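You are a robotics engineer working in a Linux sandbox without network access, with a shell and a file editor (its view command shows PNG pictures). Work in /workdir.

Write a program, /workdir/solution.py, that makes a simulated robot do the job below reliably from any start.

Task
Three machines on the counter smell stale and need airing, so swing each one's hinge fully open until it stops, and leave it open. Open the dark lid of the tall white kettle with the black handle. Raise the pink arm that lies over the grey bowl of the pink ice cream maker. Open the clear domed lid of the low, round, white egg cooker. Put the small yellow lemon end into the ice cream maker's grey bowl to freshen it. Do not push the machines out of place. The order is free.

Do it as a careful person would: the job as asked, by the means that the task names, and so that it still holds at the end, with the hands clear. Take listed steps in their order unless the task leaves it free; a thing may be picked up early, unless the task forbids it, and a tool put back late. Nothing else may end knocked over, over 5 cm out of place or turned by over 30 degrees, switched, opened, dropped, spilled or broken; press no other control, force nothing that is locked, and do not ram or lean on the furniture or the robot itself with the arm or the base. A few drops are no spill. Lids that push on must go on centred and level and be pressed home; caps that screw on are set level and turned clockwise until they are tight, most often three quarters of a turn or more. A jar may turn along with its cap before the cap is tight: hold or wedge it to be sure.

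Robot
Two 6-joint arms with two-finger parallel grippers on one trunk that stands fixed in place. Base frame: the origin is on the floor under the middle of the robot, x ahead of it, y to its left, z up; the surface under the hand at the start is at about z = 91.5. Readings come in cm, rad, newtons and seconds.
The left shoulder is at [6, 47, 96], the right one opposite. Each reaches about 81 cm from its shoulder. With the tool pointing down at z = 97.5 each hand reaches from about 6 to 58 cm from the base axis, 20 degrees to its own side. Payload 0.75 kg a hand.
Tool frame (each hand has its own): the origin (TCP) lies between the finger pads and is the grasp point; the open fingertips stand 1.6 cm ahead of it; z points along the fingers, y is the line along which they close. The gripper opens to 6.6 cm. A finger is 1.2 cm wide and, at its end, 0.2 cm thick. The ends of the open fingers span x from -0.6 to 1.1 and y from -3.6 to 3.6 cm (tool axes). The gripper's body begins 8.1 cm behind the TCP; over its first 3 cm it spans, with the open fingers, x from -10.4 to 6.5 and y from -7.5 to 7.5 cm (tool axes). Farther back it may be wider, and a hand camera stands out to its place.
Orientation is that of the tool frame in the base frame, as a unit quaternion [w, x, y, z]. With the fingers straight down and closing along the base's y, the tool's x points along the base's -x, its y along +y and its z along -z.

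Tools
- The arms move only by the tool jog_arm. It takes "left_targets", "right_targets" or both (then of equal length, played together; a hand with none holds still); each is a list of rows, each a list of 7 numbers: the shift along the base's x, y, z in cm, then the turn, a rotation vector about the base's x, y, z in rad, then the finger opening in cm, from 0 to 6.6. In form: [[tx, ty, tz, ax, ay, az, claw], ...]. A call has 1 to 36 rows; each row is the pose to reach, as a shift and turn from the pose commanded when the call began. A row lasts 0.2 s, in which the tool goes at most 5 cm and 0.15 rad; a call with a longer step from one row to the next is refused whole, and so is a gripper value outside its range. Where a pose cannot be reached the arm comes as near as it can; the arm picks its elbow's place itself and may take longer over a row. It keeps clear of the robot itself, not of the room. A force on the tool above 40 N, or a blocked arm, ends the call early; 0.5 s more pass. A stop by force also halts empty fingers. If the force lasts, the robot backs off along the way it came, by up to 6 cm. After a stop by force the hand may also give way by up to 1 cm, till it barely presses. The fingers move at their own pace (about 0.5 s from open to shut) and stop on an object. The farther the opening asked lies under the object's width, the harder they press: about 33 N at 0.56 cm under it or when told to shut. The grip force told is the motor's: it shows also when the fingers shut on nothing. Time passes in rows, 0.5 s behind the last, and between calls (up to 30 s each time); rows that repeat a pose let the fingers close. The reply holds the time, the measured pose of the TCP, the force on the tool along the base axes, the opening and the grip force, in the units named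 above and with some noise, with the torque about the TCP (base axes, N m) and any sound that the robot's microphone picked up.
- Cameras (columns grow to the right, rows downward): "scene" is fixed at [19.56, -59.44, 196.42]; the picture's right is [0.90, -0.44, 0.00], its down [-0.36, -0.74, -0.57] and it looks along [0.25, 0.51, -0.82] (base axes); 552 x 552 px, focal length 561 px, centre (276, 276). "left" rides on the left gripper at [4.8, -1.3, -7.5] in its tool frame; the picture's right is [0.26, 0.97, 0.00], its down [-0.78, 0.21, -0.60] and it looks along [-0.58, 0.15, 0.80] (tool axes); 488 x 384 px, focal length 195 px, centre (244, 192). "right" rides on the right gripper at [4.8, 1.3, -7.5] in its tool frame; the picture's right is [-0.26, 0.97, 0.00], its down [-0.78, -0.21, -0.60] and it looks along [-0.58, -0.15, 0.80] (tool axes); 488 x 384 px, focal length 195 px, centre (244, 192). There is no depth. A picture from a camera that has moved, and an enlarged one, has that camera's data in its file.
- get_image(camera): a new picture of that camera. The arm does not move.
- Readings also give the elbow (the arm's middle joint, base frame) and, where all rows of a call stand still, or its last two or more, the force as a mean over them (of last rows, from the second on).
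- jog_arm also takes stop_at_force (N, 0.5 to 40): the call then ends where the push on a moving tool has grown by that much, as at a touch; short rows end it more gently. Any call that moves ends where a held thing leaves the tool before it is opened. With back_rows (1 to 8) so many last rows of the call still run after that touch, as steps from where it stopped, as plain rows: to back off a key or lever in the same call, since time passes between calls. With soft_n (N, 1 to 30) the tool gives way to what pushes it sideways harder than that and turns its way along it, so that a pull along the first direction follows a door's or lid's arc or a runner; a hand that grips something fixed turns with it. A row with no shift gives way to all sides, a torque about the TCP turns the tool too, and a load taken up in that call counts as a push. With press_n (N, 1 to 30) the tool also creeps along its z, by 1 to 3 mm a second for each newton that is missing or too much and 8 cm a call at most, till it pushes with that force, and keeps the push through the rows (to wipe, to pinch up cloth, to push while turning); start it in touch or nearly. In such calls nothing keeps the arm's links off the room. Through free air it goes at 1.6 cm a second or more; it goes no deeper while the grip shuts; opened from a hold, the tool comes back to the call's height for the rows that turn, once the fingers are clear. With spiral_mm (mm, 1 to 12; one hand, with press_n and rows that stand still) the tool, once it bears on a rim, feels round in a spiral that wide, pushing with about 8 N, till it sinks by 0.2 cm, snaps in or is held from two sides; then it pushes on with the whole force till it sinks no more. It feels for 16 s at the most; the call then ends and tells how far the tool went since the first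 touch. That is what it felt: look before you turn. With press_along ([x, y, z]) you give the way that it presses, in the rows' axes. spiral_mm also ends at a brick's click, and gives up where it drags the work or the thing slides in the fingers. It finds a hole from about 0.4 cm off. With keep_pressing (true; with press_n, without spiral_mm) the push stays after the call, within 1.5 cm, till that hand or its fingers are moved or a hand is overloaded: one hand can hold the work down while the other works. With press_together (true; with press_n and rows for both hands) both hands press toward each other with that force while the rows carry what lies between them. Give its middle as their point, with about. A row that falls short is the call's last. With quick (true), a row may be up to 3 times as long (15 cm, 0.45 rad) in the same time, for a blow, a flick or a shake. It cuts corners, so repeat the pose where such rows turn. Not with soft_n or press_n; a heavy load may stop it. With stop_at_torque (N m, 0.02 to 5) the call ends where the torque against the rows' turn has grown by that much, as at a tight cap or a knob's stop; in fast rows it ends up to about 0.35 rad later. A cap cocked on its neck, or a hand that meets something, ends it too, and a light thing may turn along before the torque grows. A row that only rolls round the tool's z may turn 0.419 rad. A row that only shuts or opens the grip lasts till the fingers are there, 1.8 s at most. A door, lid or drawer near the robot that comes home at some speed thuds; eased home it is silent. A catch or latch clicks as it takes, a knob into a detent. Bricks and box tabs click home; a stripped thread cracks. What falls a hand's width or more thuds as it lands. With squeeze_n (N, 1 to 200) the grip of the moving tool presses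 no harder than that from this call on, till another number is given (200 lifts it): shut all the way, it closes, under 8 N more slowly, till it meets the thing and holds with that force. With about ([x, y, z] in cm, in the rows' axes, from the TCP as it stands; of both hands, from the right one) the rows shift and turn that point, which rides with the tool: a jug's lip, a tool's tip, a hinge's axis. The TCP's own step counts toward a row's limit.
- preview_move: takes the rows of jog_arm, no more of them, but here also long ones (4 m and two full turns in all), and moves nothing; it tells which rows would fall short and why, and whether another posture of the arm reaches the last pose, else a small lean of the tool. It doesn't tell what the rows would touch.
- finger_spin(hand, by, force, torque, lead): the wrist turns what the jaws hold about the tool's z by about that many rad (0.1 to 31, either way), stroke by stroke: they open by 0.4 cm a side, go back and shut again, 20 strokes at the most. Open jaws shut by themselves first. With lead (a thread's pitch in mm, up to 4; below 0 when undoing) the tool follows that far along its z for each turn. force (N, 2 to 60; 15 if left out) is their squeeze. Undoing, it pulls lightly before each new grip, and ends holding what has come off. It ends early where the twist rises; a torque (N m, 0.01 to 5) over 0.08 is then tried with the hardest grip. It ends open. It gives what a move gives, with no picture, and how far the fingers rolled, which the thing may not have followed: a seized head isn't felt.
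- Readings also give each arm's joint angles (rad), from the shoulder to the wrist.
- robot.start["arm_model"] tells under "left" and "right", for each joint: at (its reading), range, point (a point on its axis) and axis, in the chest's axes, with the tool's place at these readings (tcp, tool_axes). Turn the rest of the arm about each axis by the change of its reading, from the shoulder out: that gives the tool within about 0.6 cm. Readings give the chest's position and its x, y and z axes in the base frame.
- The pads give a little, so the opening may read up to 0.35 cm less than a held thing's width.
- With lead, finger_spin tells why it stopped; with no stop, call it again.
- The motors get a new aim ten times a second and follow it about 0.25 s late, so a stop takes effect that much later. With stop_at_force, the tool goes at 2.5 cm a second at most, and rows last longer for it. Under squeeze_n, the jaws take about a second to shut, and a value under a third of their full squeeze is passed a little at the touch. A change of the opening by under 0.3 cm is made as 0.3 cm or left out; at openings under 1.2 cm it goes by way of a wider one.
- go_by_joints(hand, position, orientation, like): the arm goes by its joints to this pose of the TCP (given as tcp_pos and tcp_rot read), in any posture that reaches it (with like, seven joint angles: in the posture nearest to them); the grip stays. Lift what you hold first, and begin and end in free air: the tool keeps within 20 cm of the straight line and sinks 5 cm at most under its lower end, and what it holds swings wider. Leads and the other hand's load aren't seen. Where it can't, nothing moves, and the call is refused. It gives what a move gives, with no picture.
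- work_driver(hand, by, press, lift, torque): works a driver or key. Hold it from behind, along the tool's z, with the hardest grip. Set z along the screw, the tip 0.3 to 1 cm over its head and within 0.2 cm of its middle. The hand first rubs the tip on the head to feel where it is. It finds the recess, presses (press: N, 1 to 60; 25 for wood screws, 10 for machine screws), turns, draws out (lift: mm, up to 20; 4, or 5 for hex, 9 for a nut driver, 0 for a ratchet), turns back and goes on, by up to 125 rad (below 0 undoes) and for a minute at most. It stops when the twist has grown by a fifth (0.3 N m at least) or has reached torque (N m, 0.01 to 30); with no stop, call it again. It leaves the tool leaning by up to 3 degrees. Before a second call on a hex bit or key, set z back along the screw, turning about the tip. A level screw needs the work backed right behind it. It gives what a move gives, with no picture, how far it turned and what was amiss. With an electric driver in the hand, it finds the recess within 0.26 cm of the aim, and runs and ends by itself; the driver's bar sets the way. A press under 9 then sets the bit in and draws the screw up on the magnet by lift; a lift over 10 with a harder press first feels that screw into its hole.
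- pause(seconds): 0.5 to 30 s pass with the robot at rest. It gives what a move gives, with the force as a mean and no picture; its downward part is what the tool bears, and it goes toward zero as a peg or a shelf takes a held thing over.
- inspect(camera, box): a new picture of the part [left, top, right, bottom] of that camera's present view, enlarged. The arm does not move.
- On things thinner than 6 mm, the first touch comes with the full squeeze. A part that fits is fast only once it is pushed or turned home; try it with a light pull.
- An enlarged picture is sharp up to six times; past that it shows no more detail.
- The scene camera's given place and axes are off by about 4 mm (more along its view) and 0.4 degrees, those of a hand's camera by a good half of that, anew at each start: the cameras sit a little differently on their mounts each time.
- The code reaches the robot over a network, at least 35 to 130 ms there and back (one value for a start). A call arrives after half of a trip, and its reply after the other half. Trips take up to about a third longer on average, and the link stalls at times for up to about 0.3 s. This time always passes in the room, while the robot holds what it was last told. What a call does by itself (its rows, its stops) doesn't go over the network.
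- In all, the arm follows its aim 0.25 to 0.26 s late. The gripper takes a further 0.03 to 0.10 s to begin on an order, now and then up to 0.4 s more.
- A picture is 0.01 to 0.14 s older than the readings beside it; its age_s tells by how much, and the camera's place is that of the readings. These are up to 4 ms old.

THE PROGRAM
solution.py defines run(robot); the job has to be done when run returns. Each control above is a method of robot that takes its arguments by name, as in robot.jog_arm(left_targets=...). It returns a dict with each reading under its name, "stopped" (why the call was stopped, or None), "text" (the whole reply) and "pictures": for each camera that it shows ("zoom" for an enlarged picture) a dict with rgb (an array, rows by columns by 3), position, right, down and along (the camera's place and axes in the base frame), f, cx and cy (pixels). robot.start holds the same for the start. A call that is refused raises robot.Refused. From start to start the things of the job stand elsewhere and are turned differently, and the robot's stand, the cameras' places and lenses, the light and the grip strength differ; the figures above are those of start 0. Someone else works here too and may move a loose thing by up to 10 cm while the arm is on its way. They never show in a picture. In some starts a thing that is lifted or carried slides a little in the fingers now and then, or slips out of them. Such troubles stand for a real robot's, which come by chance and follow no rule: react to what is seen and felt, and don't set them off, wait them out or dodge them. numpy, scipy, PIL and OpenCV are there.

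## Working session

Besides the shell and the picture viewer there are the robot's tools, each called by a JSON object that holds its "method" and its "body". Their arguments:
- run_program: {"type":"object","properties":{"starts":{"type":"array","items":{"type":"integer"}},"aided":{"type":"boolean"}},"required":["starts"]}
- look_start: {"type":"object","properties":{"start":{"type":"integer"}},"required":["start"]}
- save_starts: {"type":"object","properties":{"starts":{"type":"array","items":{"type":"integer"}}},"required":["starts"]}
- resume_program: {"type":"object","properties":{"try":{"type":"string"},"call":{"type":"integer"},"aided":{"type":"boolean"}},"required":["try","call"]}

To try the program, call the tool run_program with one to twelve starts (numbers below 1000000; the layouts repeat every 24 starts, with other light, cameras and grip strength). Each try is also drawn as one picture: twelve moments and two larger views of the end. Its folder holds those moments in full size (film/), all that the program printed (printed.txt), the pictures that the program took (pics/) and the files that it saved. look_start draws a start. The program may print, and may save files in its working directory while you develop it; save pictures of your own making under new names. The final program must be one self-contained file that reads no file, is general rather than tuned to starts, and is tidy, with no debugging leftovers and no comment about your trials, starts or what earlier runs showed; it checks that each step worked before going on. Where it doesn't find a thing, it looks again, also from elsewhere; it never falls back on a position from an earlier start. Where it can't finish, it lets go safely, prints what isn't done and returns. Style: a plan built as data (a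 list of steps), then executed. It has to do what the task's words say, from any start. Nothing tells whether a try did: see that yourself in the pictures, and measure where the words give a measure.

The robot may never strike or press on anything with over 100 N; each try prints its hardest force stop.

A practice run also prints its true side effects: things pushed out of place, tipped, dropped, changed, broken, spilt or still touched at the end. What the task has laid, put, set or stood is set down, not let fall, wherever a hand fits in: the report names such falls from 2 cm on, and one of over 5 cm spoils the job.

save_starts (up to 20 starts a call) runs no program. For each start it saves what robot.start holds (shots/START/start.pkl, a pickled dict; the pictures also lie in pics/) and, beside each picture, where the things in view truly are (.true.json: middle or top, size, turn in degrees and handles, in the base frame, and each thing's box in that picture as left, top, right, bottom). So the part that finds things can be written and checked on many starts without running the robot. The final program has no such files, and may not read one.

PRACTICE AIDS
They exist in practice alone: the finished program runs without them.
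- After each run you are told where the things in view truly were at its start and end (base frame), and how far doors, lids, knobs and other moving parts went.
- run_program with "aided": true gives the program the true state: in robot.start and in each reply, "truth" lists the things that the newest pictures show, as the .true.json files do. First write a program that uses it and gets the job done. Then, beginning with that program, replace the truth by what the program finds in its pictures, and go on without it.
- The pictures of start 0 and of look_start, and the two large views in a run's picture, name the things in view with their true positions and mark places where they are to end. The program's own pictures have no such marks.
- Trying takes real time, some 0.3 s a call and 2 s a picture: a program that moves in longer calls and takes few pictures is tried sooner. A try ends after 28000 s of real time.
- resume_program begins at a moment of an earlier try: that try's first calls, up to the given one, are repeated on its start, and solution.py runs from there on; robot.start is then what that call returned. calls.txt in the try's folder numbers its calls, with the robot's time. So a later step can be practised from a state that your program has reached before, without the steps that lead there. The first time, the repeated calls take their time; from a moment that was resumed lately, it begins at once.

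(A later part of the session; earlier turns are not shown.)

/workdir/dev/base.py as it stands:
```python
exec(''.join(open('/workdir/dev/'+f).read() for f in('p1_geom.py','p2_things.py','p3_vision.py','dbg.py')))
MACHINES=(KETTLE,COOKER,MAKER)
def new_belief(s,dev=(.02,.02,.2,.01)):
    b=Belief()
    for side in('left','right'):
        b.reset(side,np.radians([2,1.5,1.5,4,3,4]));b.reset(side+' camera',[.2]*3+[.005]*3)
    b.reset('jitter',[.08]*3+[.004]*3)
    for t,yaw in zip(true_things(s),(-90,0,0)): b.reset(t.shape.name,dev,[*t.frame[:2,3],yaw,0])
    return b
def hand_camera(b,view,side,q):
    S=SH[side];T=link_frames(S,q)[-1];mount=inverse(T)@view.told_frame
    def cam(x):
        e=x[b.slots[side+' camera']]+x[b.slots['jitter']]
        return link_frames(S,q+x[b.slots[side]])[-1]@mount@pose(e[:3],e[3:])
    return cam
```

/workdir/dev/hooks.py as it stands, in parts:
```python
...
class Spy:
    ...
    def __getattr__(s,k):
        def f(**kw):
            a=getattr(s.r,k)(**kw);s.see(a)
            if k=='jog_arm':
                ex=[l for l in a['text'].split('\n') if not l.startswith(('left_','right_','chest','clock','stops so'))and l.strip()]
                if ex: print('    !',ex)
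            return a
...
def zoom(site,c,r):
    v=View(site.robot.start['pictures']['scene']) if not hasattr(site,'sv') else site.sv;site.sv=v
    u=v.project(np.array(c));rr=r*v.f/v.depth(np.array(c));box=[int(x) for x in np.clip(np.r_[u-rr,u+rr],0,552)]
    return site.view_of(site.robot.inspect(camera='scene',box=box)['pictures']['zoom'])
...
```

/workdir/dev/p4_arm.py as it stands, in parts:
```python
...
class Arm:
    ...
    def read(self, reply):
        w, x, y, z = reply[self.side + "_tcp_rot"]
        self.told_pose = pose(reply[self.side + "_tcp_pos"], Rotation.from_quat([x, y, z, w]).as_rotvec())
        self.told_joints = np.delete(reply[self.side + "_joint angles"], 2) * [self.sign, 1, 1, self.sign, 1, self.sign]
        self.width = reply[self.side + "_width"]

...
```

```bash
cd /workdir/dev; cat > mk.sh <<'E'
#!/bin/bash
# usage: mk.sh experiment.py [extra parts]
cd /workdir/dev; e=$1; shift
cat p1_geom.py p2_things.py p3_vision.py p4_arm.py p5_site.py p6_lids.py "$@" dbg.py hooks.py $e > ../solution.py
python3 -c "import ast;ast.parse(open('/workdir/solution.py').read())"
E
chmod +x mk.sh; ./mk.sh e4.py; python3 - <<'E'
import json,glob
print(json.dumps(json.load(open(sorted(glob.glob('/workdir/shots/0/pics/*scene*.true.json'))[0])))[:3500])
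E
```

```text
{"time_s": 0.0, "things": [{"name": "kettle lid", "centre": [42.3, 12.2, 111.4], "handles": [[42.2, 13.8, 113.7]], "moves": "turns", "axis": [1.0, 0.0, 0.0], "pivot": [42.2, 6.3, 111.4], "now": -0.0, "shut_open": [0.0, 82.0], "box": [188, 191, 247, 238]}, {"name": "ice cream maker arm", "centre": [57.5, -38.0, 112.1], "handles": [[50.5, -38.0, 112.1]], "moves": "turns", "axis": [0.0, 1.0, 0.0], "pivot": [65.0, -38.0, 111.5], "now": -0.0, "shut_open": [0.0, 95.0], "box": [376, 358, 478, 429]}, {"name": "egg cooker lid", "centre": [41.9, -11.0, 104.7], "handles": [[40.0, -11.0, 109.2]], "moves": "turns", "axis": [0.0, 1.0, 0.0], "pivot": [50.8, -11.0, 99.3], "now": -0.0, "shut_open": [0.0, 100.0], "box": [228, 291, 308, 373]}, {"name": "lemon end", "centre": [31.2, -32.6, 92.6], "size": [4.0, 4.0, 2.2], "yaw": -23.0, "tilt": 0, "foot_top_z": [91.5, 93.7], "box": [256, 461, 269, 480]}, {"name": "freezer bowl", "centre": [52.1, -38.0, 103.0], "size": [15.0, 18.8, 11.0], "yaw": -90.0, "tilt": 0, "foot_top_z": [97.5, 108.5], "handles": [[43.5, -38.0, 104.2]], "box": [343, 368, 451, 474]}, {"name": "brown egg", "centre": [32.0, -52.1, 94.1], "size": [4.3, 4.3, 5.7], "yaw": 57.0, "tilt": 96, "foot_top_z": [91.4, 96.9]}, {"name": "brown egg", "centre": [38.4, -52.1, 94.1], "size": [4.3, 4.3, 5.7], "yaw": 57.0, "tilt": 96, "foot_top_z": [91.4, 96.9], "box": [352, 540, 373, 552]}, {"name": "brown egg", "centre": [32.0, -57.3, 94.1], "size": [4.3, 4.3, 5.7], "yaw": 57.0, "tilt": 96, "foot_top_z": [91.4, 96.9]}, {"name": "carrot end", "centre": [36.0, 37.5, 93.5], "size": [3.0, 3.0, 2.6], "yaw": 90.0, "tilt": 0, "foot_top_z": [92.2, 94.8], "box": [154, 193, 167, 208]}, {"name": "ice cream maker switch", "centre": [43.6, -43.2, 94.9], "handles": [[43.2, -43.2, 95.7]], "moves":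 "turns", "axis": [0.0, 1.0, 0.0], "pivot": [44.0, -43.2, 94.8], "now": -0.0, "shut_open": [0.0, 18.0]}, {"name": "brown egg", "centre": [38.4, -57.3, 94.1], "size": [4.3, 4.3, 5.7], "yaw": 57.0, "tilt": 96, "foot_top_z": [91.4, 96.9]}, {"name": "egg tray", "centre": [35.5, -57.0, 92.6], "size": [16.0, 13.2, 2.2], "yaw": 90.0, "tilt": 0, "foot_top_z": [91.5, 93.7], "box": [350, 528, 378, 552]}, {"name": "scrap dish", "centre": [36.0, 35.5, 93.3], "size": [12.0, 11.7, 3.6], "yaw": 90.0, "tilt": 0, "foot_top_z": [91.5, 95.1], "box": [138, 183, 188, 224]}, {"name": "brown egg", "centre": [32.0, -62.5, 94.1], "size": [4.3, 4.3, 5.7], "yaw": 57.0, "tilt": 96, "foot_top_z": [91.4, 96.9]}, {"name": "brown egg", "centre": [38.4, -62.5, 94.1], "size": [4.3, 4.3, 5.7], "yaw": 57.0, "tilt": 96, "foot_top_z": [91.4, 96.9]}, {"name": "ice cream dasher", "centre": [54.0, -38.0, 103.5], "moves": "turns", "axis": [0.0, 0.0, 1.0], "pivot": [54.0, -38.0, 106.5], "now": 0.0, "shut_open": [0.0, 360.0], "box": [393, 424, 412, 442]}]}
```

{"method": "run_program", "body": {"starts": [0], "aided": true}}

```text
start 0: the program ran to its end; ended at 136 s after 67 calls; force stops 0; side effects: none; picture: runs/008_start0/film.png
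truly, at the start (base frame, cm): kettle lid middle [42.3, 12.2, 111.4], turned to -0.0 degrees (shut 0.0, open 82.0); ice cream maker arm middle [57.5, -38.0, 112.1], turned to -0.0 degrees (shut 0.0, open 95.0); egg cooker lid middle [41.9, -11.0, 104.7], turned to -0.0 degrees (shut 0.0, open 100.0); lemon end middle [31.2, -32.6, 92.6], turned -23.0 degrees; freezer bowl middle [52.1, -38.0, 103.0], turned -90.0 degrees; brown egg middle [32.0, -52.1, 94.1], turned 57.0 degrees; brown egg middle [38.4, -52.1, 94.1], turned 57.0 degrees; brown egg middle [32.0, -57.3, 94.1], turned 57.0 degrees; carrot end middle [36.0, 37.5, 93.5], turned 90.0 degrees; ice cream maker switch middle [43.6, -43.2, 94.9], turned to -0.0 degrees (shut 0.0, open 18.0); brown egg middle [38.4, -57.3, 94.1], turned 57.0 degrees; egg tray middle [35.5, -57.0, 92.6], turned 90.0 degrees; scrap dish middle [36.0, 35.5, 93.3], turned 90.0 degrees; brown egg middle [32.0, -62.5, 94.1], turned 57.0 degrees; brown egg middle [38.4, -62.5, 94.1], turned 57.0 degrees; ice cream dasher middle [54.0, -38.0, 103.5], turned to 0.0 degrees (shut 0.0, open 360.0)
truly, at the end (base frame, cm): kettle lid middle [42.1, 12.8, 111.4], turned to -0.0 degrees (shut 0.0, open 82.0); ice cream maker arm middle [66.2, -38.0, 118.9], turned to 95.0 degrees (shut 0.0, open 95.0); egg cooker lid middle [57.6, -11.0, 107.1], turned to 99.8 degrees (shut 0.0, open 100.0); lemon end middle [31.2, -32.6, 92.6], turned -23.0 degrees; freezer bowl middle [52.1, -38.0, 103.0], turned -90.0 degrees; brown egg middle [32.0, -52.1, 94.1], turned 57.0 degrees; brown egg middle [32.0, -57.3, 94.1], turned 57.0 degrees; brown egg middle [38.4, -52.1, 94.1], turned 57.0 degrees; carrot end middle [36.0, 37.5, 93.5], turned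 90.0 degrees; brown egg middle [32.0, -62.5, 94.1], turned 57.0 degrees; egg tray middle [35.5, -57.0, 92.6], turned 90.0 degrees; scrap dish middle [36.0, 35.5, 93.3], turned 90.0 degrees; brown egg middle [38.4, -57.3, 94.1], turned 57.0 degrees; ice cream maker switch middle [43.6, -43.2, 94.9], turned to -0.0 degrees (shut 0.0, open 18.0); brown egg middle [38.4, -62.5, 94.1], turned 57.0 degrees; dishwasher tablet middle [50.5, 36.2, 92.9], turned 110.0 degrees
truly, parts that move: kettle lid turns from 0 (shut) to 82 (open) degrees: -0 at the start, -0 to 0.1 on the way, -0 at the end; ice cream maker arm turns from 0 (shut) to 95 (open) degrees: -0 at the start, -0 to 95 on the way, 95 at the end; egg cooker lid turns from 0 (shut) to 100 (open) degrees: -0 at the start, -0 to 100 on the way, 99.8 at the end; ice cream maker switch turns from 0 (shut) to 18 (open) degrees: -0 at the start, -0 to -0 on the way, -0 at the end; ice cream dasher turns from 0 (shut) to 360 (open) degrees: 0 at the start, 0 to 0 on the way, 0 at the end; popcorn popper hood turns from 0 (shut) to 95 (open) degrees: -0 at the start, -0 to -0 on the way, -0 at the end; kettle switch turns from 0 (shut) to 14 (open) degrees: -0 at the start, -0 to -0 on the way, 0 at the end; popcorn popper switch turns from 0 (shut) to 18 (open) degrees: -0 at the start, -0 to -0 on the way, -0 at the end
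rr [-0.14  0.24 -0.16] w 0.0 ('egg', (100.0, [51.0, -11.0, 99.3]))
    ! ["right joints allow a turn about the tool's z of: [0.698, -5.236]"]
    ! ["right joints allow a turn about the tool's z of: [2.967, -2.967]"]
  look 14 right egg co 0.68 [0.7, 0.55] [ 42.11 -11.27   0.9   99.49] [ 50.91 -11.13] 99.8 [50.8, -11.0, 99.3]
ice cream maker
    ! ["right joints allow a turn about the tool's z of: [2.967, -2.967]"]
  look 15 right ice cr 0.73 [0.78, 0.87] [ 53.96 -38.01   0.02  -0.12] [ 64.96 -38.01] -0.0 [65.0, -38.0, 111.5]
    ! ["right joints allow a turn about the tool's z of: [2.443, -3.491]"]
  look 16 right ice cr 0.75 [0.74, 0.91] [ 53.97 -37.99   0.02  -0.11] [ 64.97 -37.98] -0.0 [65.0, -38.0, 111.5]
    ! ["right joints allow a turn about the tool's z of: [2.443, -3.491]"]
    ! ["right joints allow a turn about the tool's z of: [2.443, -3.491]"]
  at handle [ 50.25 -37.95 112.5 ] err [ 0.07  0.04 -0.09] w 6.57 ('ice', (-0.0, [65.0, -38.0, 111.5]))
    ! ["right joints allow a turn about the tool's z of: [2.443, -3.491]"]
  gripped [ 50.19 -38.01 112.39] err [ 0.01 -0.02 -0.2 ] w 5.19 ('ice', (0.0, [65.0, -38.0, 111.5]))
    ! ["right joints allow a turn about the tool's z of: [2.618, -3.316]"]
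  swung [ 56.75 -37.99 123.95] err [-0.18 -0.   -0.05] w 5.19 ('ice', (55.8, [65.0, -38.0, 111.5]))
    ! ["right joints allow a turn about the tool's z of: [2.618, -3.316]"]
    ! ["right joints allow a turn about the tool's z of: [2.618, -3.316]"]
    ! ["right joints allow a turn about the tool's z of: [2.967, -2.967]"]
  look 20 right ice cr 0.74 [0.77, 0.9] [ 53.98 -38.     0.11  55.96] [ 64.98 -37.98] 55.9 [65.0, -38.0, 111.5]
    ! ["right joints allow a turn about the tool's z of: [4.014, -1.92]"]
    ! ["right joints allow a turn about the tool's z of: [4.014, -1.92]"]
    ! ["right joints allow a turn about the tool's z of: [4.014, -1.92]"]
  behind lid [ 55.38 -41.67 122.1 ] err [ 0.04  0.02 -0.09] w 6.6 ('ice', (55.9, [65.0, -38.0, 111.5]))
    ! ["right joints allow a turn about the tool's z of: [3.665, -2.269]"]
  pushed [ 65.84 -41.49 126.16] err [-0.1   0.17 -0.17] w 6.6 ('ice', (94.9, [65.0, -38.0, 111.5]))
    ! ["right joints allow a turn about the tool's z of: [3.84, -2.094]"]
    ! ["right joints allow a turn about the tool's z of: [2.967, -2.967]"]
  look 23 right ice cr 0.73 [0.77, 0.75] [ 53.97 -38.04  -0.01  94.86] [ 64.97 -38.04] 95.0 [65.0, -38.0, 111.5]
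    ! ["right joints allow a turn about the tool's z of: [2.967, -2.967]"]
```

```bash
cd /workdir; grep -v "joints allow" runs/008_start0/printed.txt; sed -i "s/'clock','stops so'))/'clock','stops so','left joints','right joints'))/" dev/hooks.py; ls runs/008_start0 runs/008_start0/pics | head -80
```

```text
kettle
  look 0 left kettle 0.70 [0.69, 0.79] [ 42.28  12.22 -89.15   0.05] [42.37  6.02] -0.0 [42.2, 6.3, 111.4]
  look 1 left kettle 0.69 [0.63, 0.71] [ 42.27  12.27 -89.66   0.12] [42.31  6.07] -0.0 [42.2, 6.3, 111.4]
  at handle [ 41.87  13.71 114.13] err [-0.03 -0.06 -0.08] w 4.71 ('ket', (-0.0, [42.2, 6.3, 111.4]))
  gripped [ 41.92  13.76 114.29] err [ 0.02 -0.    0.09] w 2.31 ('ket', (0.1, [42.2, 6.3, 111.4]))
  swung [ 41.8    8.66 117.51] err [-0.08 -0.37 -1.51] w 2.1 ('ket', (0.1, [41.0, 2.6, 112.9]))
  look 5 left kettle 0.59 [0.54, 0.73] [ 42.23  12.9  -91.08  -0.56] [42.11  6.7 ] -0.0 [40.8, 7.1, 111.4]
egg cooker
  look 6 right egg co 0.65 [0.7, 0.47] [ 42.14 -11.19  -0.27  -0.02] [ 50.94 -11.23] -0.0 [50.8, -11.0, 99.3]
  look 7 right egg co 0.64 [0.82, 0.62] [ 42.1  -11.2    0.    -0.01] [ 50.9 -11.2] -0.0 [50.8, -11.0, 99.3]
  at handle [ 39.8  -11.15 109.68] err [0.02 0.05 0.  ] w 5.19 ('ket', (-0.0, [40.8, 7.1, 111.4])) ('egg', (-0.0, [50.8, -11.0, 99.3]))
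  gripped [ 39.82 -11.21 109.7 ] err [ 0.04 -0.    0.02] w 2.73 ('ket', (-0.0, [40.8, 7.1, 111.4])) ('egg', (0.0, [50.8, -11.0, 99.3]))
  swung [ 50.2  -11.24 114.4 ] err [-0.02 -0.04  0.06] w 2.73 ('ket', (-0.0, [40.8, 7.1, 111.4])) ('egg', (47.0, [50.8, -11.0, 99.3]))
  look 11 right egg co 0.67 [0.68, 0.59] [ 42.09 -11.21  -0.28  44.94] [ 50.89 -11.26] 47.0 [50.8, -11.0, 99.3]
  behind lid [ 37.34 -11.11 107.94] err [-0.02  0.09 -0.03] w 0.0 ('ket', (-0.0, [40.8, 7.1, 111.4])) ('egg', (47.0, [50.8, -11.0, 99.3]))
  pushed [ 57.76 -11.05 111.09] err [-0.14  0.24 -0.16] w 0.0 ('egg', (100.0, [51.0, -11.0, 99.3]))
  look 14 right egg co 0.68 [0.7, 0.55] [ 42.11 -11.27   0.9   99.49] [ 50.91 -11.13] 99.8 [50.8, -11.0, 99.3]
ice cream maker
  look 15 right ice cr 0.73 [0.78, 0.87] [ 53.96 -38.01   0.02  -0.12] [ 64.96 -38.01] -0.0 [65.0, -38.0, 111.5]
  look 16 right ice cr 0.75 [0.74, 0.91] [ 53.97 -37.99   0.02  -0.11] [ 64.97 -37.98] -0.0 [65.0, -38.0, 111.5]
  at handle [ 50.25 -37.95 112.5 ] err [ 0.07  0.04 -0.09] w 6.57 ('ice', (-0.0, [65.0, -38.0, 111.5]))
  gripped [ 50.19 -38.01 112.39] err [ 0.01 -0.02 -0.2 ] w 5.19 ('ice', (0.0, [65.0, -38.0, 111.5]))
  swung [ 56.75 -37.99 123.95] err [-0.18 -0.   -0.05] w 5.19 ('ice', (55.8, [65.0, -38.0, 111.5]))
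  look 20 right ice cr 0.74 [0.77, 0.9] [ 53.98 -38.     0.11  55.96] [ 64.98 -37.98] 55.9 [65.0, -38.0, 111.5]
  behind lid [ 55.38 -41.67 122.1 ] err [ 0.04  0.02 -0.09] w 6.6 ('ice', (55.9, [65.0, -38.0, 111.5]))
  pushed [ 65.84 -41.49 126.16] err [-0.1   0.17 -0.17] w 6.6 ('ice', (94.9, [65.0, -38.0, 111.5]))
  look 23 right ice cr 0.73 [0.77, 0.75] [ 53.97 -38.04  -0.01  94.86] [ 64.97 -38.04] 95.0 [65.0, -38.0, 111.5]
runs/008_start0:
calls.txt
film
film.png
log.pkl
pics
printed.txt
solution.py

runs/008_start0/pics:
000_left.json
000_left.png
000_right.json
000_right.png
000_scene.json
000_scene.png
002_left.json
002_left.png
005_left.json
005_left.png
011_zoom.json
011_zoom.png
013_zoom.json
013_zoom.png
016_zoom.json
016_zoom.png
021_left.json
021_left.png
025_right.json
025_right.png
028_right.json
028_right.png
031_zoom.json
031_zoom.png
034_zoom.json
034_zoom.png
037_zoom.json
037_zoom.png
042_right.json
042_right.png
046_zoom.json
046_zoom.png
050_zoom.json
050_zoom.png
054_right.json
054_right.png
057_right.json
057_right.png
059_right.json
059_right.png
063_zoom.json
063_zoom.png
065_zoom.json
065_zoom.png
068_zoom.json
068_zoom.png
073_right.json
073_right.png
078_zoom.json
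078_zoom.png
080_zoom.json
080_zoom.png
084_right.json
084_right.png
```

View /workdir/runs/008_start0/film.png

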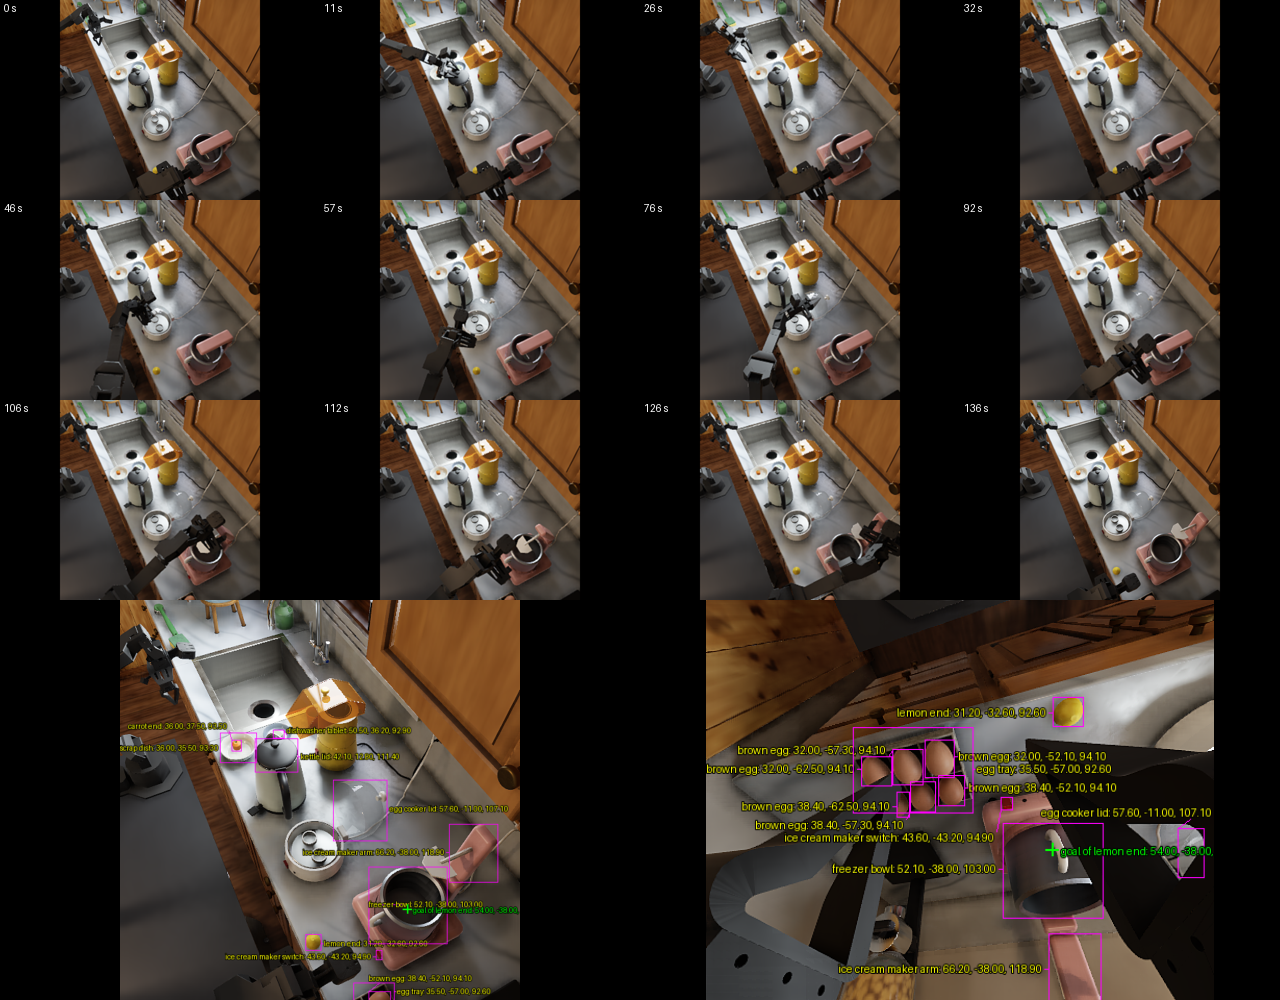

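```bash
cd /workdir/runs/008_start0/pics; python3 - <<'E'
import cv2,numpy as np
ims=[cv2.resize(cv2.imread(f),(500,500)) for f in('011_zoom.png','013_zoom.png','016_zoom.png')]
ims2=[cv2.resize(cv2.imread(f),(500,393)) for f in('002_left.png','005_left.png','021_left.png')]
cv2.imwrite('/tmp/a.png',np.vstack([np.hstack(ims),np.hstack(ims2)]))
E
cat ../calls.txt | head -24
```

```text
1 3.0 s jog_arm
2 3.1 s get_image
3 6.1 s jog_arm
4 6.2 s get_image
5 9.2 s jog_arm
6 10.2 s jog_arm
7 11.2 s jog_arm
8 12.1 s jog_arm
9 12.2 s inspect
10 14.9 s jog_arm
11 14.9 s inspect
12 20.2 s jog_arm
13 20.2 s inspect
14 21.9 s jog_arm
15 23.4 s jog_arm
16 26.3 s jog_arm
17 26.3 s get_image
18 32.0 s jog_arm
19 35.0 s jog_arm
20 35.1 s get_image
21 38.8 s jog_arm
22 38.9 s get_image
23 41.7 s jog_arm
24 42.7 s jog_arm
```

View /tmp/a.png

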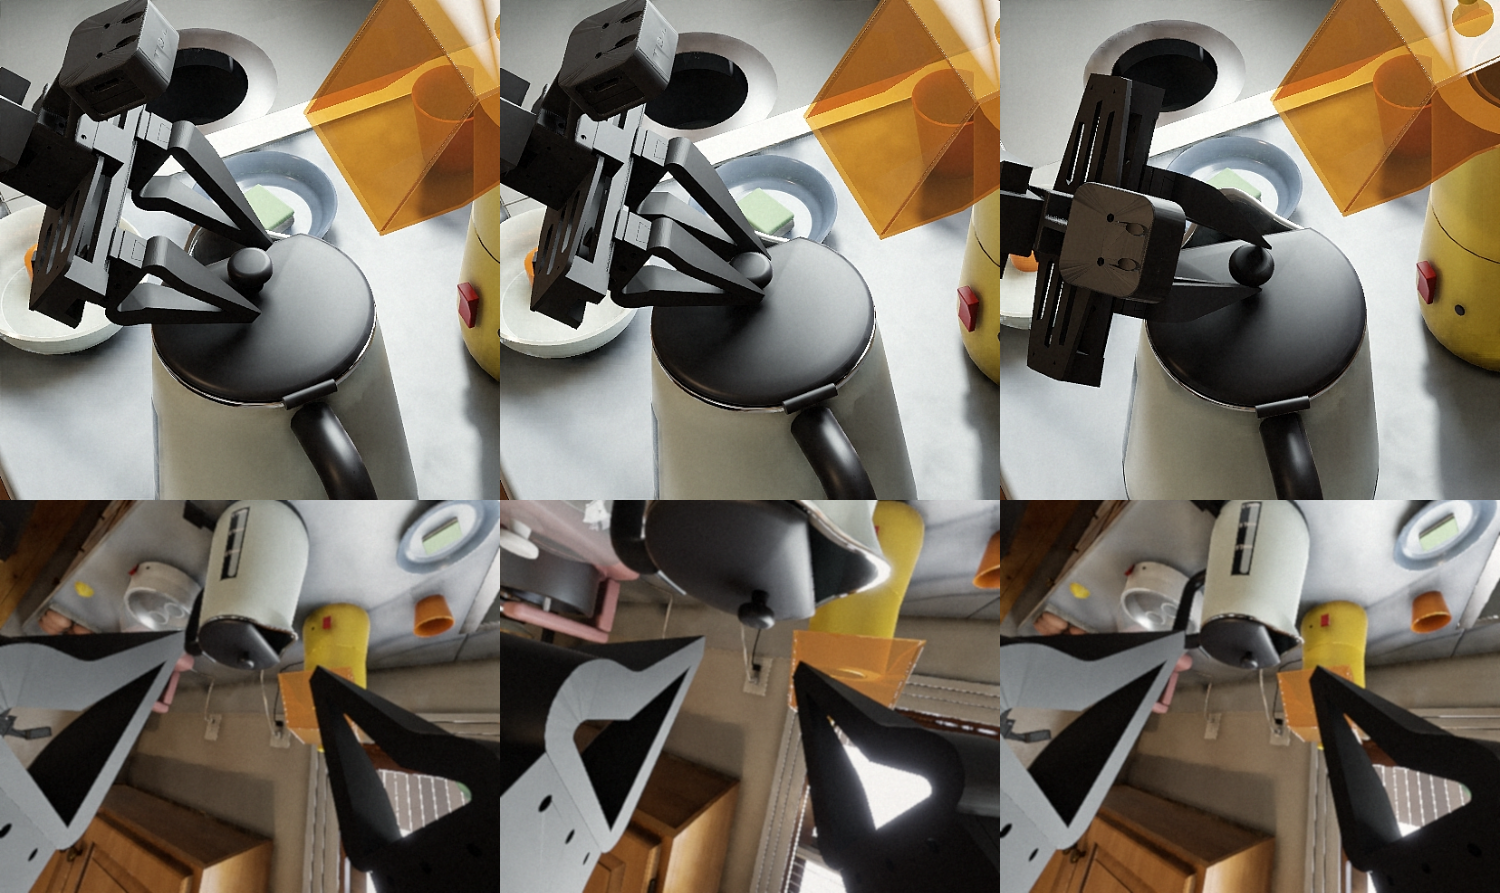

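```bash
cd /workdir/runs; ls; for d in 00[1-7]*; do echo == $d; head -c 2500 $d/printed.txt; done | cut -c1-220 | head -150
```

```text
003_start3
003_start5
003_start7
004_start3
005_start3
006_start21
007_start2
007_start21
008_start0
== 003_start3
<class 'list'> ['kettle lid', 'ice cream maker arm', 'egg cooker lid', 'lemon end', 'freezer bowl', 'brown egg', 'ice cream maker switch', 'carrot end', 'egg tray', 'scrap dish', 'ice cream dasher']
kettle lid [149, 206, 283, 340] {'position': array([-22.01, -36.72, 186.56]), 'right': array([ 0.4556, -0.8902,  0.    ]), 'down': array([-0.639 , -0.3271, -0.6962]), 'along': array([ 0.6197,  0.3172, -0.7178]), 'f': 195
kettle lid [174, 216, 253, 294] {'position': array([-22.01, -36.72, 186.56]), 'right': array([ 0.4556, -0.8902,  0.    ]), 'down': array([-0.639 , -0.3271, -0.6962]), 'along': array([ 0.6197,  0.3172, -0.7178]), 'f': 332
egg cooker lid [246, 258, 360, 373] {'position': array([-22.01, -36.72, 186.56]), 'right': array([ 0.4556, -0.8902,  0.    ]), 'down': array([-0.639 , -0.3271, -0.6962]), 'along': array([ 0.6197,  0.3172, -0.7178]), 'f':
freezer bowl [348, 234, 522, 407] {'position': array([-22.01, -36.72, 186.56]), 'right': array([ 0.4556, -0.8902,  0.    ]), 'down': array([-0.639 , -0.3271, -0.6962]), 'along': array([ 0.6197,  0.3172, -0.7178]), 'f': 1
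lemon end [337, 372, 411, 446] {'position': array([-22.01, -36.72, 186.56]), 'right': array([ 0.4556, -0.8902,  0.    ]), 'down': array([-0.639 , -0.3271, -0.6962]), 'along': array([ 0.6197,  0.3172, -0.7178]), 'f': 3547
== 003_start5
<class 'list'> ['kettle lid', 'ice cream maker arm', 'egg cooker lid', 'lemon end', 'freezer bowl', 'brown egg', 'carrot end', 'scrap dish', 'egg tray', 'ice cream maker switch', 'ice cream dasher']
kettle lid [174, 296, 323, 445] {'position': array([ 28.74, 148.9 , 202.18]), 'right': array([-0.9983, -0.0589,  0.    ]), 'down': array([-0.0286,  0.4844, -0.8744]), 'along': array([ 0.0515, -0.8729, -0.4852]), 'f': 280
kettle lid [205, 305, 291, 390] {'position': array([ 28.74, 148.9 , 202.18]), 'right': array([-0.9983, -0.0589,  0.    ]), 'down': array([-0.0286,  0.4844, -0.8744]), 'along': array([ 0.0515, -0.8729, -0.4852]), 'f': 486
egg cooker lid [205, 270, 313, 377] {'position': array([ 28.74, 148.9 , 202.18]), 'right': array([-0.9983, -0.0589,  0.    ]), 'down': array([-0.0286,  0.4844, -0.8744]), 'along': array([ 0.0515, -0.8729, -0.4852]), 'f':
freezer bowl [160, 192, 299, 331] {'position': array([ 28.74, 148.9 , 202.18]), 'right': array([-0.9983, -0.0589,  0.    ]), 'down': array([-0.0286,  0.4844, -0.8744]), 'along': array([ 0.0515, -0.8729, -0.4852]), 'f': 3
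lemon end [269, 271, 326, 327] {'position': array([ 28.74, 148.9 , 202.18]), 'right': array([-0.9983, -0.0589,  0.    ]), 'down': array([-0.0286,  0.4844, -0.8744]), 'along': array([ 0.0515, -0.8729, -0.4852]), 'f': 7343
== 003_start7
<class 'list'> ['kettle lid', 'ice cream maker arm', 'egg cooker lid', 'lemon end', 'freezer bowl', 'brown egg', 'carrot end', 'ice cream maker switch', 'egg tray', 'scrap dish', 'ice cream dasher']
kettle lid [137, 256, 311, 430] {'position': array([  5.69,  74.77, 173.51]), 'right': array([-0.9219, -0.3874,  0.    ]), 'down': array([-0.2291,  0.5451, -0.8064]), 'along': array([ 0.3124, -0.7435, -0.5913]), 'f': 169
kettle lid [171, 268, 273, 369] {'position': array([  5.69,  74.77, 173.51]), 'right': array([-0.9219, -0.3874,  0.    ]), 'down': array([-0.2291,  0.5451, -0.8064]), 'along': array([ 0.3124, -0.7435, -0.5913]), 'f': 288
egg cooker lid [215, 226, 334, 344] {'position': array([  5.69,  74.77, 173.51]), 'right': array([-0.9219, -0.3874,  0.    ]), 'down': array([-0.2291,  0.5451, -0.8064]), 'along': array([ 0.3124, -0.7435, -0.5913]), 'f':
freezer bowl [206, 138, 352, 284] {'position': array([  5.69,  74.77, 173.51]), 'right': array([-0.9219, -0.3874,  0.    ]), 'down': array([-0.2291,  0.5451, -0.8064]), 'along': array([ 0.3124, -0.7435, -0.5913]), 'f': 2
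lemon end [276, 260, 341, 325] {'position': array([  5.69,  74.77, 173.51]), 'right': array([-0.9219, -0.3874,  0.    ]), 'down': array([-0.2291,  0.5451, -0.8064]), 'along': array([ 0.3124, -0.7435, -0.5913]), 'f': 4531
== 004_start3
Traceback (most recent call last):
  File "solution.py", line 67, in run
    R.go([30,-47,122],tag='up')
    ~~~~^^^^^^^^^^^^^^^^^^^^^^^
  File "solution.py", line 54, in go
    def go(s,p=None,R=None,w=None,tag='',**kw): return s.via([(p,R,w)],tag,**kw)
                                                       ~~~~~^^^^^^^^^^^^^^^^^^^^
  File "solution.py", line 53, in via
    return s.send(rows+[a]*hold,tag,**kw)
           ~~~~~~^^^^^^^^^^^^^^^^^^^^^^^^
  File "solution.py", line 33, in send
    s.last=s.r.jog_arm(**{s.side+'_targets':rows},**kw)
           ~~~~~~~~~~~^^^^^^^^^^^^^^^^^^^^^^^^^^^^^^^^^
Refused: 6.61 is not a number from 0 to 6.6
== 005_start3
up right t 1.2 cmd [ 30. -47. 122.] err [-0.13  0.   -0.09] rot [-0.11 -0.34  0.  ] F [ -8.9   0.3 -11.5] w 6.61 0.0 stop None
     ["right joints allow a turn about the tool's z of: [2.967, -2.967]"]
clock: 1.2
left_tcp_pos: [30.05, 46.92, 115.82]
left_tcp_rot: [-0.003, 0.0, 1.0, -0.001]
left_contact_force: [1.4, -1.3, 0.4]
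left_torque: [0.07, 0.07, 0.04]
left_width: 6.61
left_finger_force: 0.0
left_joint angles: [0.002, -0.337, 0.0, 1.585, 0.002, 1.899, 0.002]
left_elbow: [1.7, 47.01, 126.3]
right_tcp_pos: [29.87, -47.0, 121.91]
right_tcp_rot: [0.0, -0.002, 1.0, 0.0]
right_contact_force: [-8.9, 0.3, -11.5]
right_torque: [0.09, -0.36, 0.02]
right_width: 6.61
right_finger_force: 0.0
right_joint angles: [0.0, -0.258, 0.0, 1.293, 0.0, 2.108, -0.003]
right_elbow: [4.09, -47.02, 126.5]
right joints allow a turn about the tool's z of: [2.967, -2.967]
chest position: [0.01, -0.02, 96.01]
chest axes: [[1.0, 0.0, 0.0], [0.0, 1.0, 0.0], [0.0, 0.0, 1.0]]
['stopped', 'text', 'clock', 'left_tcp_pos', 'left_tcp_rot', 'left_contact_force', 'left_torque', 'left_width', 'left_finger_force', 'left_joint angles', 'left_elbow', 'right_tcp_pos', 'right_tcp_rot', 'right_contact_for
{'stopped': None, 'text': 'right hand would fall short: row 1 (row 1: joint 5 at its end (1 is at the shoulder); short by 36.2 cm and 0.0 rad; no clear posture reaches the last pose from here)', 'right hand would fall sh
pre left t 3.6 cmd [ 37.   13.8 119.8] err [-0.28 -0.01 -0.27] rot [1.02 0.25 0.06] F [-5.2 12.1 -7.5] w 6.6 0.0 stop None
in left t 6.4 cmd [ 42.2  13.8 113.8] err [-0.49 -0.14  0.93] rot [-0.69 -1.44 -0.4 ] F [-10.1   7.1   4.3] w 5.02 0.6 stop None
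shut left t 8.3 cmd [ 42.2  13.8 113.8] err [-0.39 -0.35  1.04] rot [-0.88 -1.75 -0.77] F [-4.4 -5.8 12.8] w 1.92 32.7 stop None
arc left t 12.2 cmd [ 42.2   10.5  118.06] err [ 0.08  0.03 -0.58] rot [0.58 0.4  0.06] F [-4.7 18.8 -8.6] w 1.85 33.4 stop None
   >> 40 [('kettle lid', 15.3, [42.6, 12.0, 113.2]), ('kettle', None, [42.3, 9.9, 101.5])]
arc left t 16.1 cmd [ 42.2    4.97 119.16] err [0.07 0.45 1.27] rot [-1.29 -2.15 -0.19] F [-5.2 17.   4.6] w 1.85 33.1 stop None
   >> 82 [('kettle lid', 50.9, [43.1, 8.7, 116.3]), ('kettle', None, [42.6, 9.5, 101.7])]
open left t 17.7 cmd [ 42.2    4.97 119.16] err [ 0.11 -0.3  -0.34] rot [ 0.8   0.46 -0.72] F [-6.2 18.5 -4.9] w 5.04 0.0 stop None
   >>  [('kettle lid', 2.8, [42.8, 13.2, 111.7]), ('kettle', None, [42.3, 10.5, 101.3])]
back left t 18.8 cmd [ 35.27   1.01 119.72] err [ 5.31  2.71 -0.99] rot [ 0.88  0.57 -1.09] F [-0.2  4.7  2.6] w 5.04 0.0 stop None
     ['left hand out of reach, approached as far as the arm can: row 2 (row 2: the arm is stretched; short by 0.7 cm and 0.0 rad)']
   >>  [('kettle lid', 2.8, [42.8, 13.2, 111.7]), ('kettle', None, [42.3, 10.5, 101.3])]
home left t 24.4 cmd [ 30.  47. 120.] err [17.77  2.95  7.85] rot [  0.92 -24.24   0.23] F [-5.   0.  -8.2] w 5.04 0.1 stop stopped in row 22 (left hand): the arm was blocked; the commanded pose is now the measured one
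     ['stops so far: 1', 'stopped in row 22 (left hand): the arm was blocked; the commanded pose is now the measured one']
pre right t 28.2 cmd [ 37.04 -11.   115.64] err [-0.02 -0.06 -0.37] rot [-0.94  0.4   0.03] F [-11.  -17.5 -13.5] w 6.6 0.0 stop None
     ['stops so far: 1']
in right t 30.8 cmd [ 40.  -11.  109.3] err [-0.16  0.23 -0.38] rot [-0.86  0.18  0.16] F [4.  7.3 7.1] w 4.99 0.1 stop None
     ['stops so far: 1']
shut right t 33.1 cmd [ 40.  -11.  109.3] err [-0.2   0.27 -0.07] rot [-0.06 -0.29 -0.25] F [-5.4 -6.9  0.6] w 2.47 32.3 stop None
     ['stops so far: 1']
arc right t 36.1 cmd [ 45.24 -11.   112.93] err [-0.62  0.23 -0.57] rot [-0.54  0.92  0.19] F [-12.3 -13.2  -6. ] w 2.47 33.6 stop None
     ['stops so far: 1']
   >> 25 [('egg cooker lid', 21.3, [45.0, -10.8, 107.7]), ('egg cooker', None, [42.8, -11.1, 95.5])]
arc right t 39.1 cmd [ 51.52 -11.   1== 007_start2
== 007_start21
```

```bash
cd /workdir/dev; cat design.py; cat d3.py d4.py
```

```text
exec(open('base.py').read())
import itertools
def skin(piece,gap=.7):
    h=ConvexHull(piece.corners);out=[]
    for a,b,c in piece.corners[h.simplices]:
        n=int(max(np.linalg.norm(a-b),np.linalg.norm(a-c),np.linalg.norm(b-c))/gap)+1
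        out+=[a+(b-a)*i/n+(c-a)*j/n for i in range(n+1) for j in range(n+1-i)]
    out=np.array(out);return out[np.unique((out/gap*1.5).round(),axis=0,return_index=True)[1]]
WRIST=Piece('wrist',block((-3.2,-3.2,-23.5),(3.2,3.2,-14)))
SK={id(p):skin(p) for p in [*FINGERS[1],*FINGERS[-1],*PALM,*LENS.values(),WRIST]}
def cloud(T,w,side,fingers=True,body=True,back=0):
    L=[]
    for p,F in gripper_pieces(T,w)+[(LENS[1 if side=='right' else -1],T),(WRIST,T)]:
        if (p.name=='finger' and fingers) or (p.name!='finger' and body):
            s=SK[id(p)];L.append(apply(F,s[s[:,2]<=1.61-back]))
    return np.vstack(L)
HOOD=Piece('hood',[(x,y,z) for y in(14.7,25.4) for x,z in((49.9,111),(49.9,112),(55.3,119.3),(68,119.3),(68,111))])
POP=Piece('pop',lathe((7,91.5),(7,112),at=(62,20,0)))
EXTRA=[(HOOD,np.eye(4)),(POP,np.eye(4)),(Piece('cab',block((58,-99,145),(90,3,200))),np.eye(4)),(Piece('eggs',block((28.5,-65.5,90),(42.5,-48.8,97))),np.eye(4)),(Piece('counter',block((27,-99,80),(90,99,91.5))),np.eye(4))]
DISC=Piece('blade',lathe((1.75,7.75),(3.56,10.2),(3.56,12.5)),swings=True)
def dist(P,placed,skip=()):
    best=(99,'')
    for p,T in placed:
        if p.flat or p.name in skip: continue
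        Q=apply(inverse(T),P);near=np.linalg.norm(Q-p.centre,axis=1)<p.radius+4
        if not near.any(): continue
        Q=Q[near]
        if p.name=='blade' and DISC_ON: p=DISC
        d=p.distance(Q)
        if p.clear:
            r=np.hypot(Q[:,0],Q[:,1]);z=Q[:,2]-7.7
            d=np.where(z<0,np.hypot(r-7.9,z),abs(np.hypot(r,z*7.95/8.4)-7.95))-.1
        if p.name=='bowl':
            r=np.hypot(Q[:,0],Q[:,1]);d=np.maximum(abs(r-6.9)-.6,Q[:,2]-17)
        best=min(best,(round(float(d.min()),2),p.name))
    return best
DISC_ON=True
def arm_ok(side,T):
    q=joints_for(SH[side],T);r=np.linalg.norm(T[:3,3]-20*T[:3,2]-SH[side])
    return r,(0 if q is None else np.degrees(q[4])),q
TH=true_things(0)
def others(t,ang={}): return EXTRA+[x for o in TH if o is not t for x in replace(o,angle=ang.get(o.shape.name,0)).placed()]
exec(open('d2.py').read().split('for t,side,pts')[0])
def test(t,side,pt,nm,a0,h,p0,p1,r,verbose=False):
    Ts=[(tt,push_pose(tt,pt,nm,h,p0+(p1-p0)*f,r)) for f in np.linspace(0,1,4) for tt in[replace(t,angle=a0+(t.shape.travel-a0)*f)]]
    S=push_pose(Ts[0][0],pt,nm,h,p0,r,.7);Ts+=[(Ts[0][0],S@pose((0,0,-d))) for d in(0,4,8)]+[(Ts[-1][0],Ts[-1][1]@pose((0,0,-d))) for d in(4,8)]
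    A=[arm_ok(side,T) for _,T in Ts];R=max(a[0] for a in A);B=min(a[1] for a in A)
    if R>58: return R,B,(-9,''),(-9,'')
    cf=[dist(cloud(T,0,side,body=False,back=2),tt.placed()) for tt,T in Ts]
    cb=[dist(cloud(T,0,side,fingers=False),tt.placed()+others(t)) for tt,T in Ts]
    if verbose: print(cf,cb)
    return round(R,1),round(B),min(cf),min(cb)
if __name__=='__main__':
  t=TH[1]
  for e,h,p,r in itertools.product((45,60),(0,30),(-10,0,10),(0,90,-90)):
    E=np.radians(e);pt,nm=(-7.8*np.cos(E),0,7.7+8.2*np.sin(E)),(-np.cos(E),0,np.sin(E))
    print(e,h,p,r,*test(t,'right',pt,nm,55,h,p,p,r))
exec(open('d3.py').read().split("if __name__")[0])
t=TH[2]
for h,p,r in itertools.product((30,40,50),((10,10),(25,15)),(-60,-30,0,30,60)):
    out=[]
    for DISC_ON in (False,True): out.append(test(t,'right',(-3.2,0,19.2),(0,0,1),55,h,*p,r))
    if out[0][3][0]>.3: print(h,p,r,*out[0],out[1][2:])
print('lift')
DISC_ON=True
for t,pt,w,combos in((TH[2],(-3.6,0,20.8),5.3,[(45,p1,a) for a in(50,60,70) for p1 in(-15,-25,-35)]),(TH[1],(-2,0,17.8),2.6,[(p0,p1,a) for p0 in(50,) for a in(45,55,65) for p1 in(5,-5,-15)])):
  for p0,p1,aend in combos:
    Ts=[(tt,tt.lid_frame@aimed(pt,0,p0+(p1-p0)*f)@pose((0,0,-.4))) for f in np.linspace(0,1,5) for tt in[replace(t,angle=aend*f)]]
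    A=[arm_ok('right',T) for T in [x[1] for x in Ts]+[Ts[-1][1]@pose((-2,0,-4)),Ts[0][1]@pose((0,0,-6))]]
    cf=min(dist(cloud(T,w,'right',body=False),tt.placed(),('knob','stem')+(('lid',) if w>5 else())) for tt,T in Ts)
    cb=min(dist(cloud(T,w+1,'right',fingers=False),tt.placed()+others(t)) for tt,T in Ts)
    print(t.shape.name,p0,p1,aend,[round(float(a[0]),1) for a in A[4:]],round(min(a[1] for a in A)),cf,cb)
```

```bash
cd /workdir/runs; ls 005_start3 005_start3/pics | grep -v json | tr '\n' ' '; cat 005_start3/calls.txt | head -24 | tr '\n' ';'; ls 003_start5/pics 003_start7/pics| grep -v json | tr '\n' ' '
```

```text
005_start3: calls.txt film film.png log.pkl pics printed.txt solution.py  005_start3/pics: 000_left.png 000_right.png 000_scene.png 005_zoom.png 007_zoom.png 010_zoom.png 012_zoom.png 015_zoom.png 1 1.2 s jog_arm;2 1.2 s preview_move;3 5.3 s jog_arm;4 5.4 s inspect;5 9.2 s jog_arm;6 9.2 s inspect;7 11.0 s jog_arm;8 11.0 s inspect;9 14.8 s jog_arm;10 14.8 s inspect;11 18.6 s jog_arm;12 18.6 s inspect;003_start5/pics: 000_left.png 000_right.png 000_scene.png 001_zoom.png 002_zoom.png 003_zoom.png 004_zoom.png 005_zoom.png  003_start7/pics: 000_left.png 000_right.png 000_scene.png 001_zoom.png 002_zoom.png 003_zoom.png 004_zoom.png 005_zoom.png 
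```

```bash
cd /workdir/runs; python3 - <<'E'
import cv2,numpy as np
F=['005_start3/pics/010_zoom.png','005_start3/pics/012_zoom.png','005_start3/pics/015_zoom.png','003_start5/pics/002_zoom.png','003_start7/pics/002_zoom.png','003_start3/pics/002_zoom.png']
ims=[(255*(cv2.resize(cv2.imread(f),(520,520))/255.)**.6).astype(np.uint8) for f in F]
cv2.imwrite('/tmp/a.png',np.vstack([np.hstack(ims[:3]),np.hstack(ims[3:])]))
E
```

```text
(no output)
```

View /tmp/a.png

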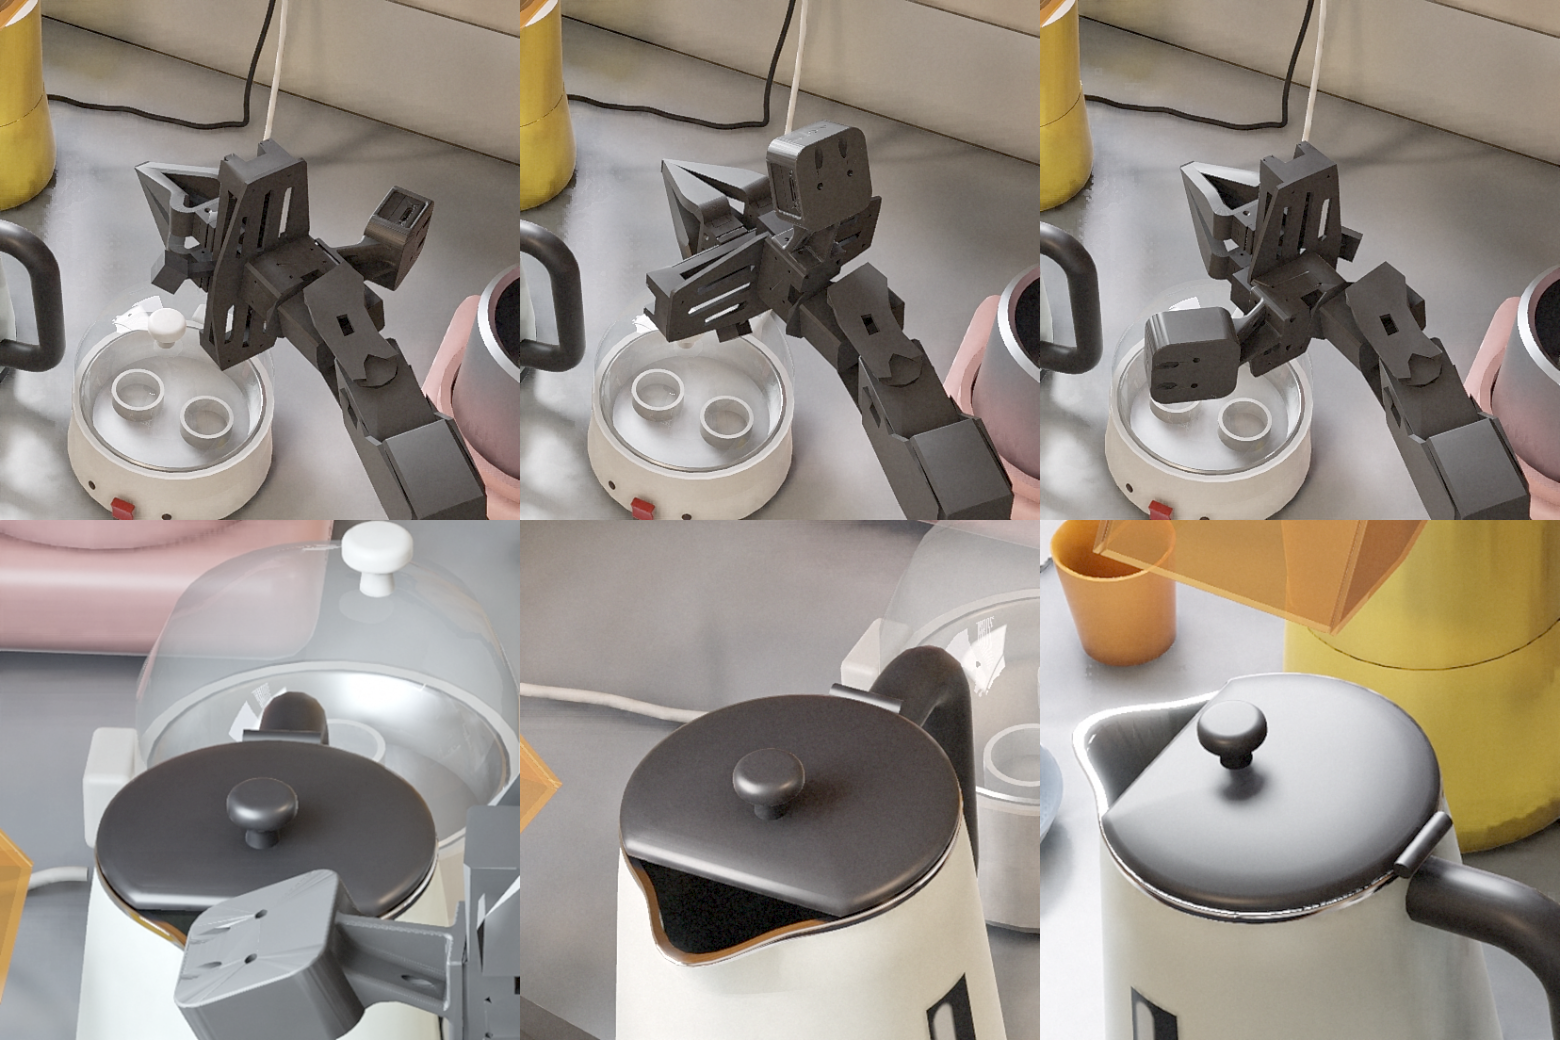

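```bash
cd /workdir/runs; ls 006_start21/pics | grep -v json | tr '\n' ' '; cat 006_start21/calls.txt | head -20 | tr '\n' ';'; python3 - <<'E'
import cv2,numpy as np,glob
F=sorted(glob.glob('006_start21/pics/*zoom.png'))[:6]
ims=[(255*(cv2.resize(cv2.imread(f),(520,520))/255.)**.6).astype(np.uint8) for f in F]
cv2.imwrite('/tmp/a.png',np.vstack([np.hstack(ims[:3]),np.hstack(ims[3:])]))
E
```

```text
000_left.png 000_right.png 000_scene.png 002_left.png 003_zoom.png 006_left.png 007_zoom.png 009_left.png 010_zoom.png 013_scene.png 014_zoom.png 016_scene.png 017_zoom.png 019_scene.png 021_scene.png 022_zoom.png 026_right.png 027_zoom.png 030_right.png 031_zoom.png 035_scene.png 036_zoom.png 038_scene.png 039_zoom.png 041_scene.png 043_scene.png 044_zoom.png 046_right.png 047_zoom.png 050_right.png 051_zoom.png 054_scene.png 055_zoom.png 057_scene.png 058_zoom.png 060_scene.png 062_scene.png 063_zoom.png 064_right.png 1 3.6 s jog_arm;2 3.6 s get_image;3 3.7 s inspect;4 6.4 s jog_arm;5 6.5 s get_image;6 6.5 s inspect;7 8.3 s jog_arm;8 8.4 s get_image;9 8.4 s inspect;10 12.2 s jog_arm;11 12.2 s get_image;12 12.3 s inspect;13 16.1 s jog_arm;14 16.1 s get_image;15 16.2 s inspect;16 17.7 s jog_arm;17 17.8 s get_image;18 18.8 s jog_arm;19 18.8 s get_image;20 18.9 s inspect;
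```

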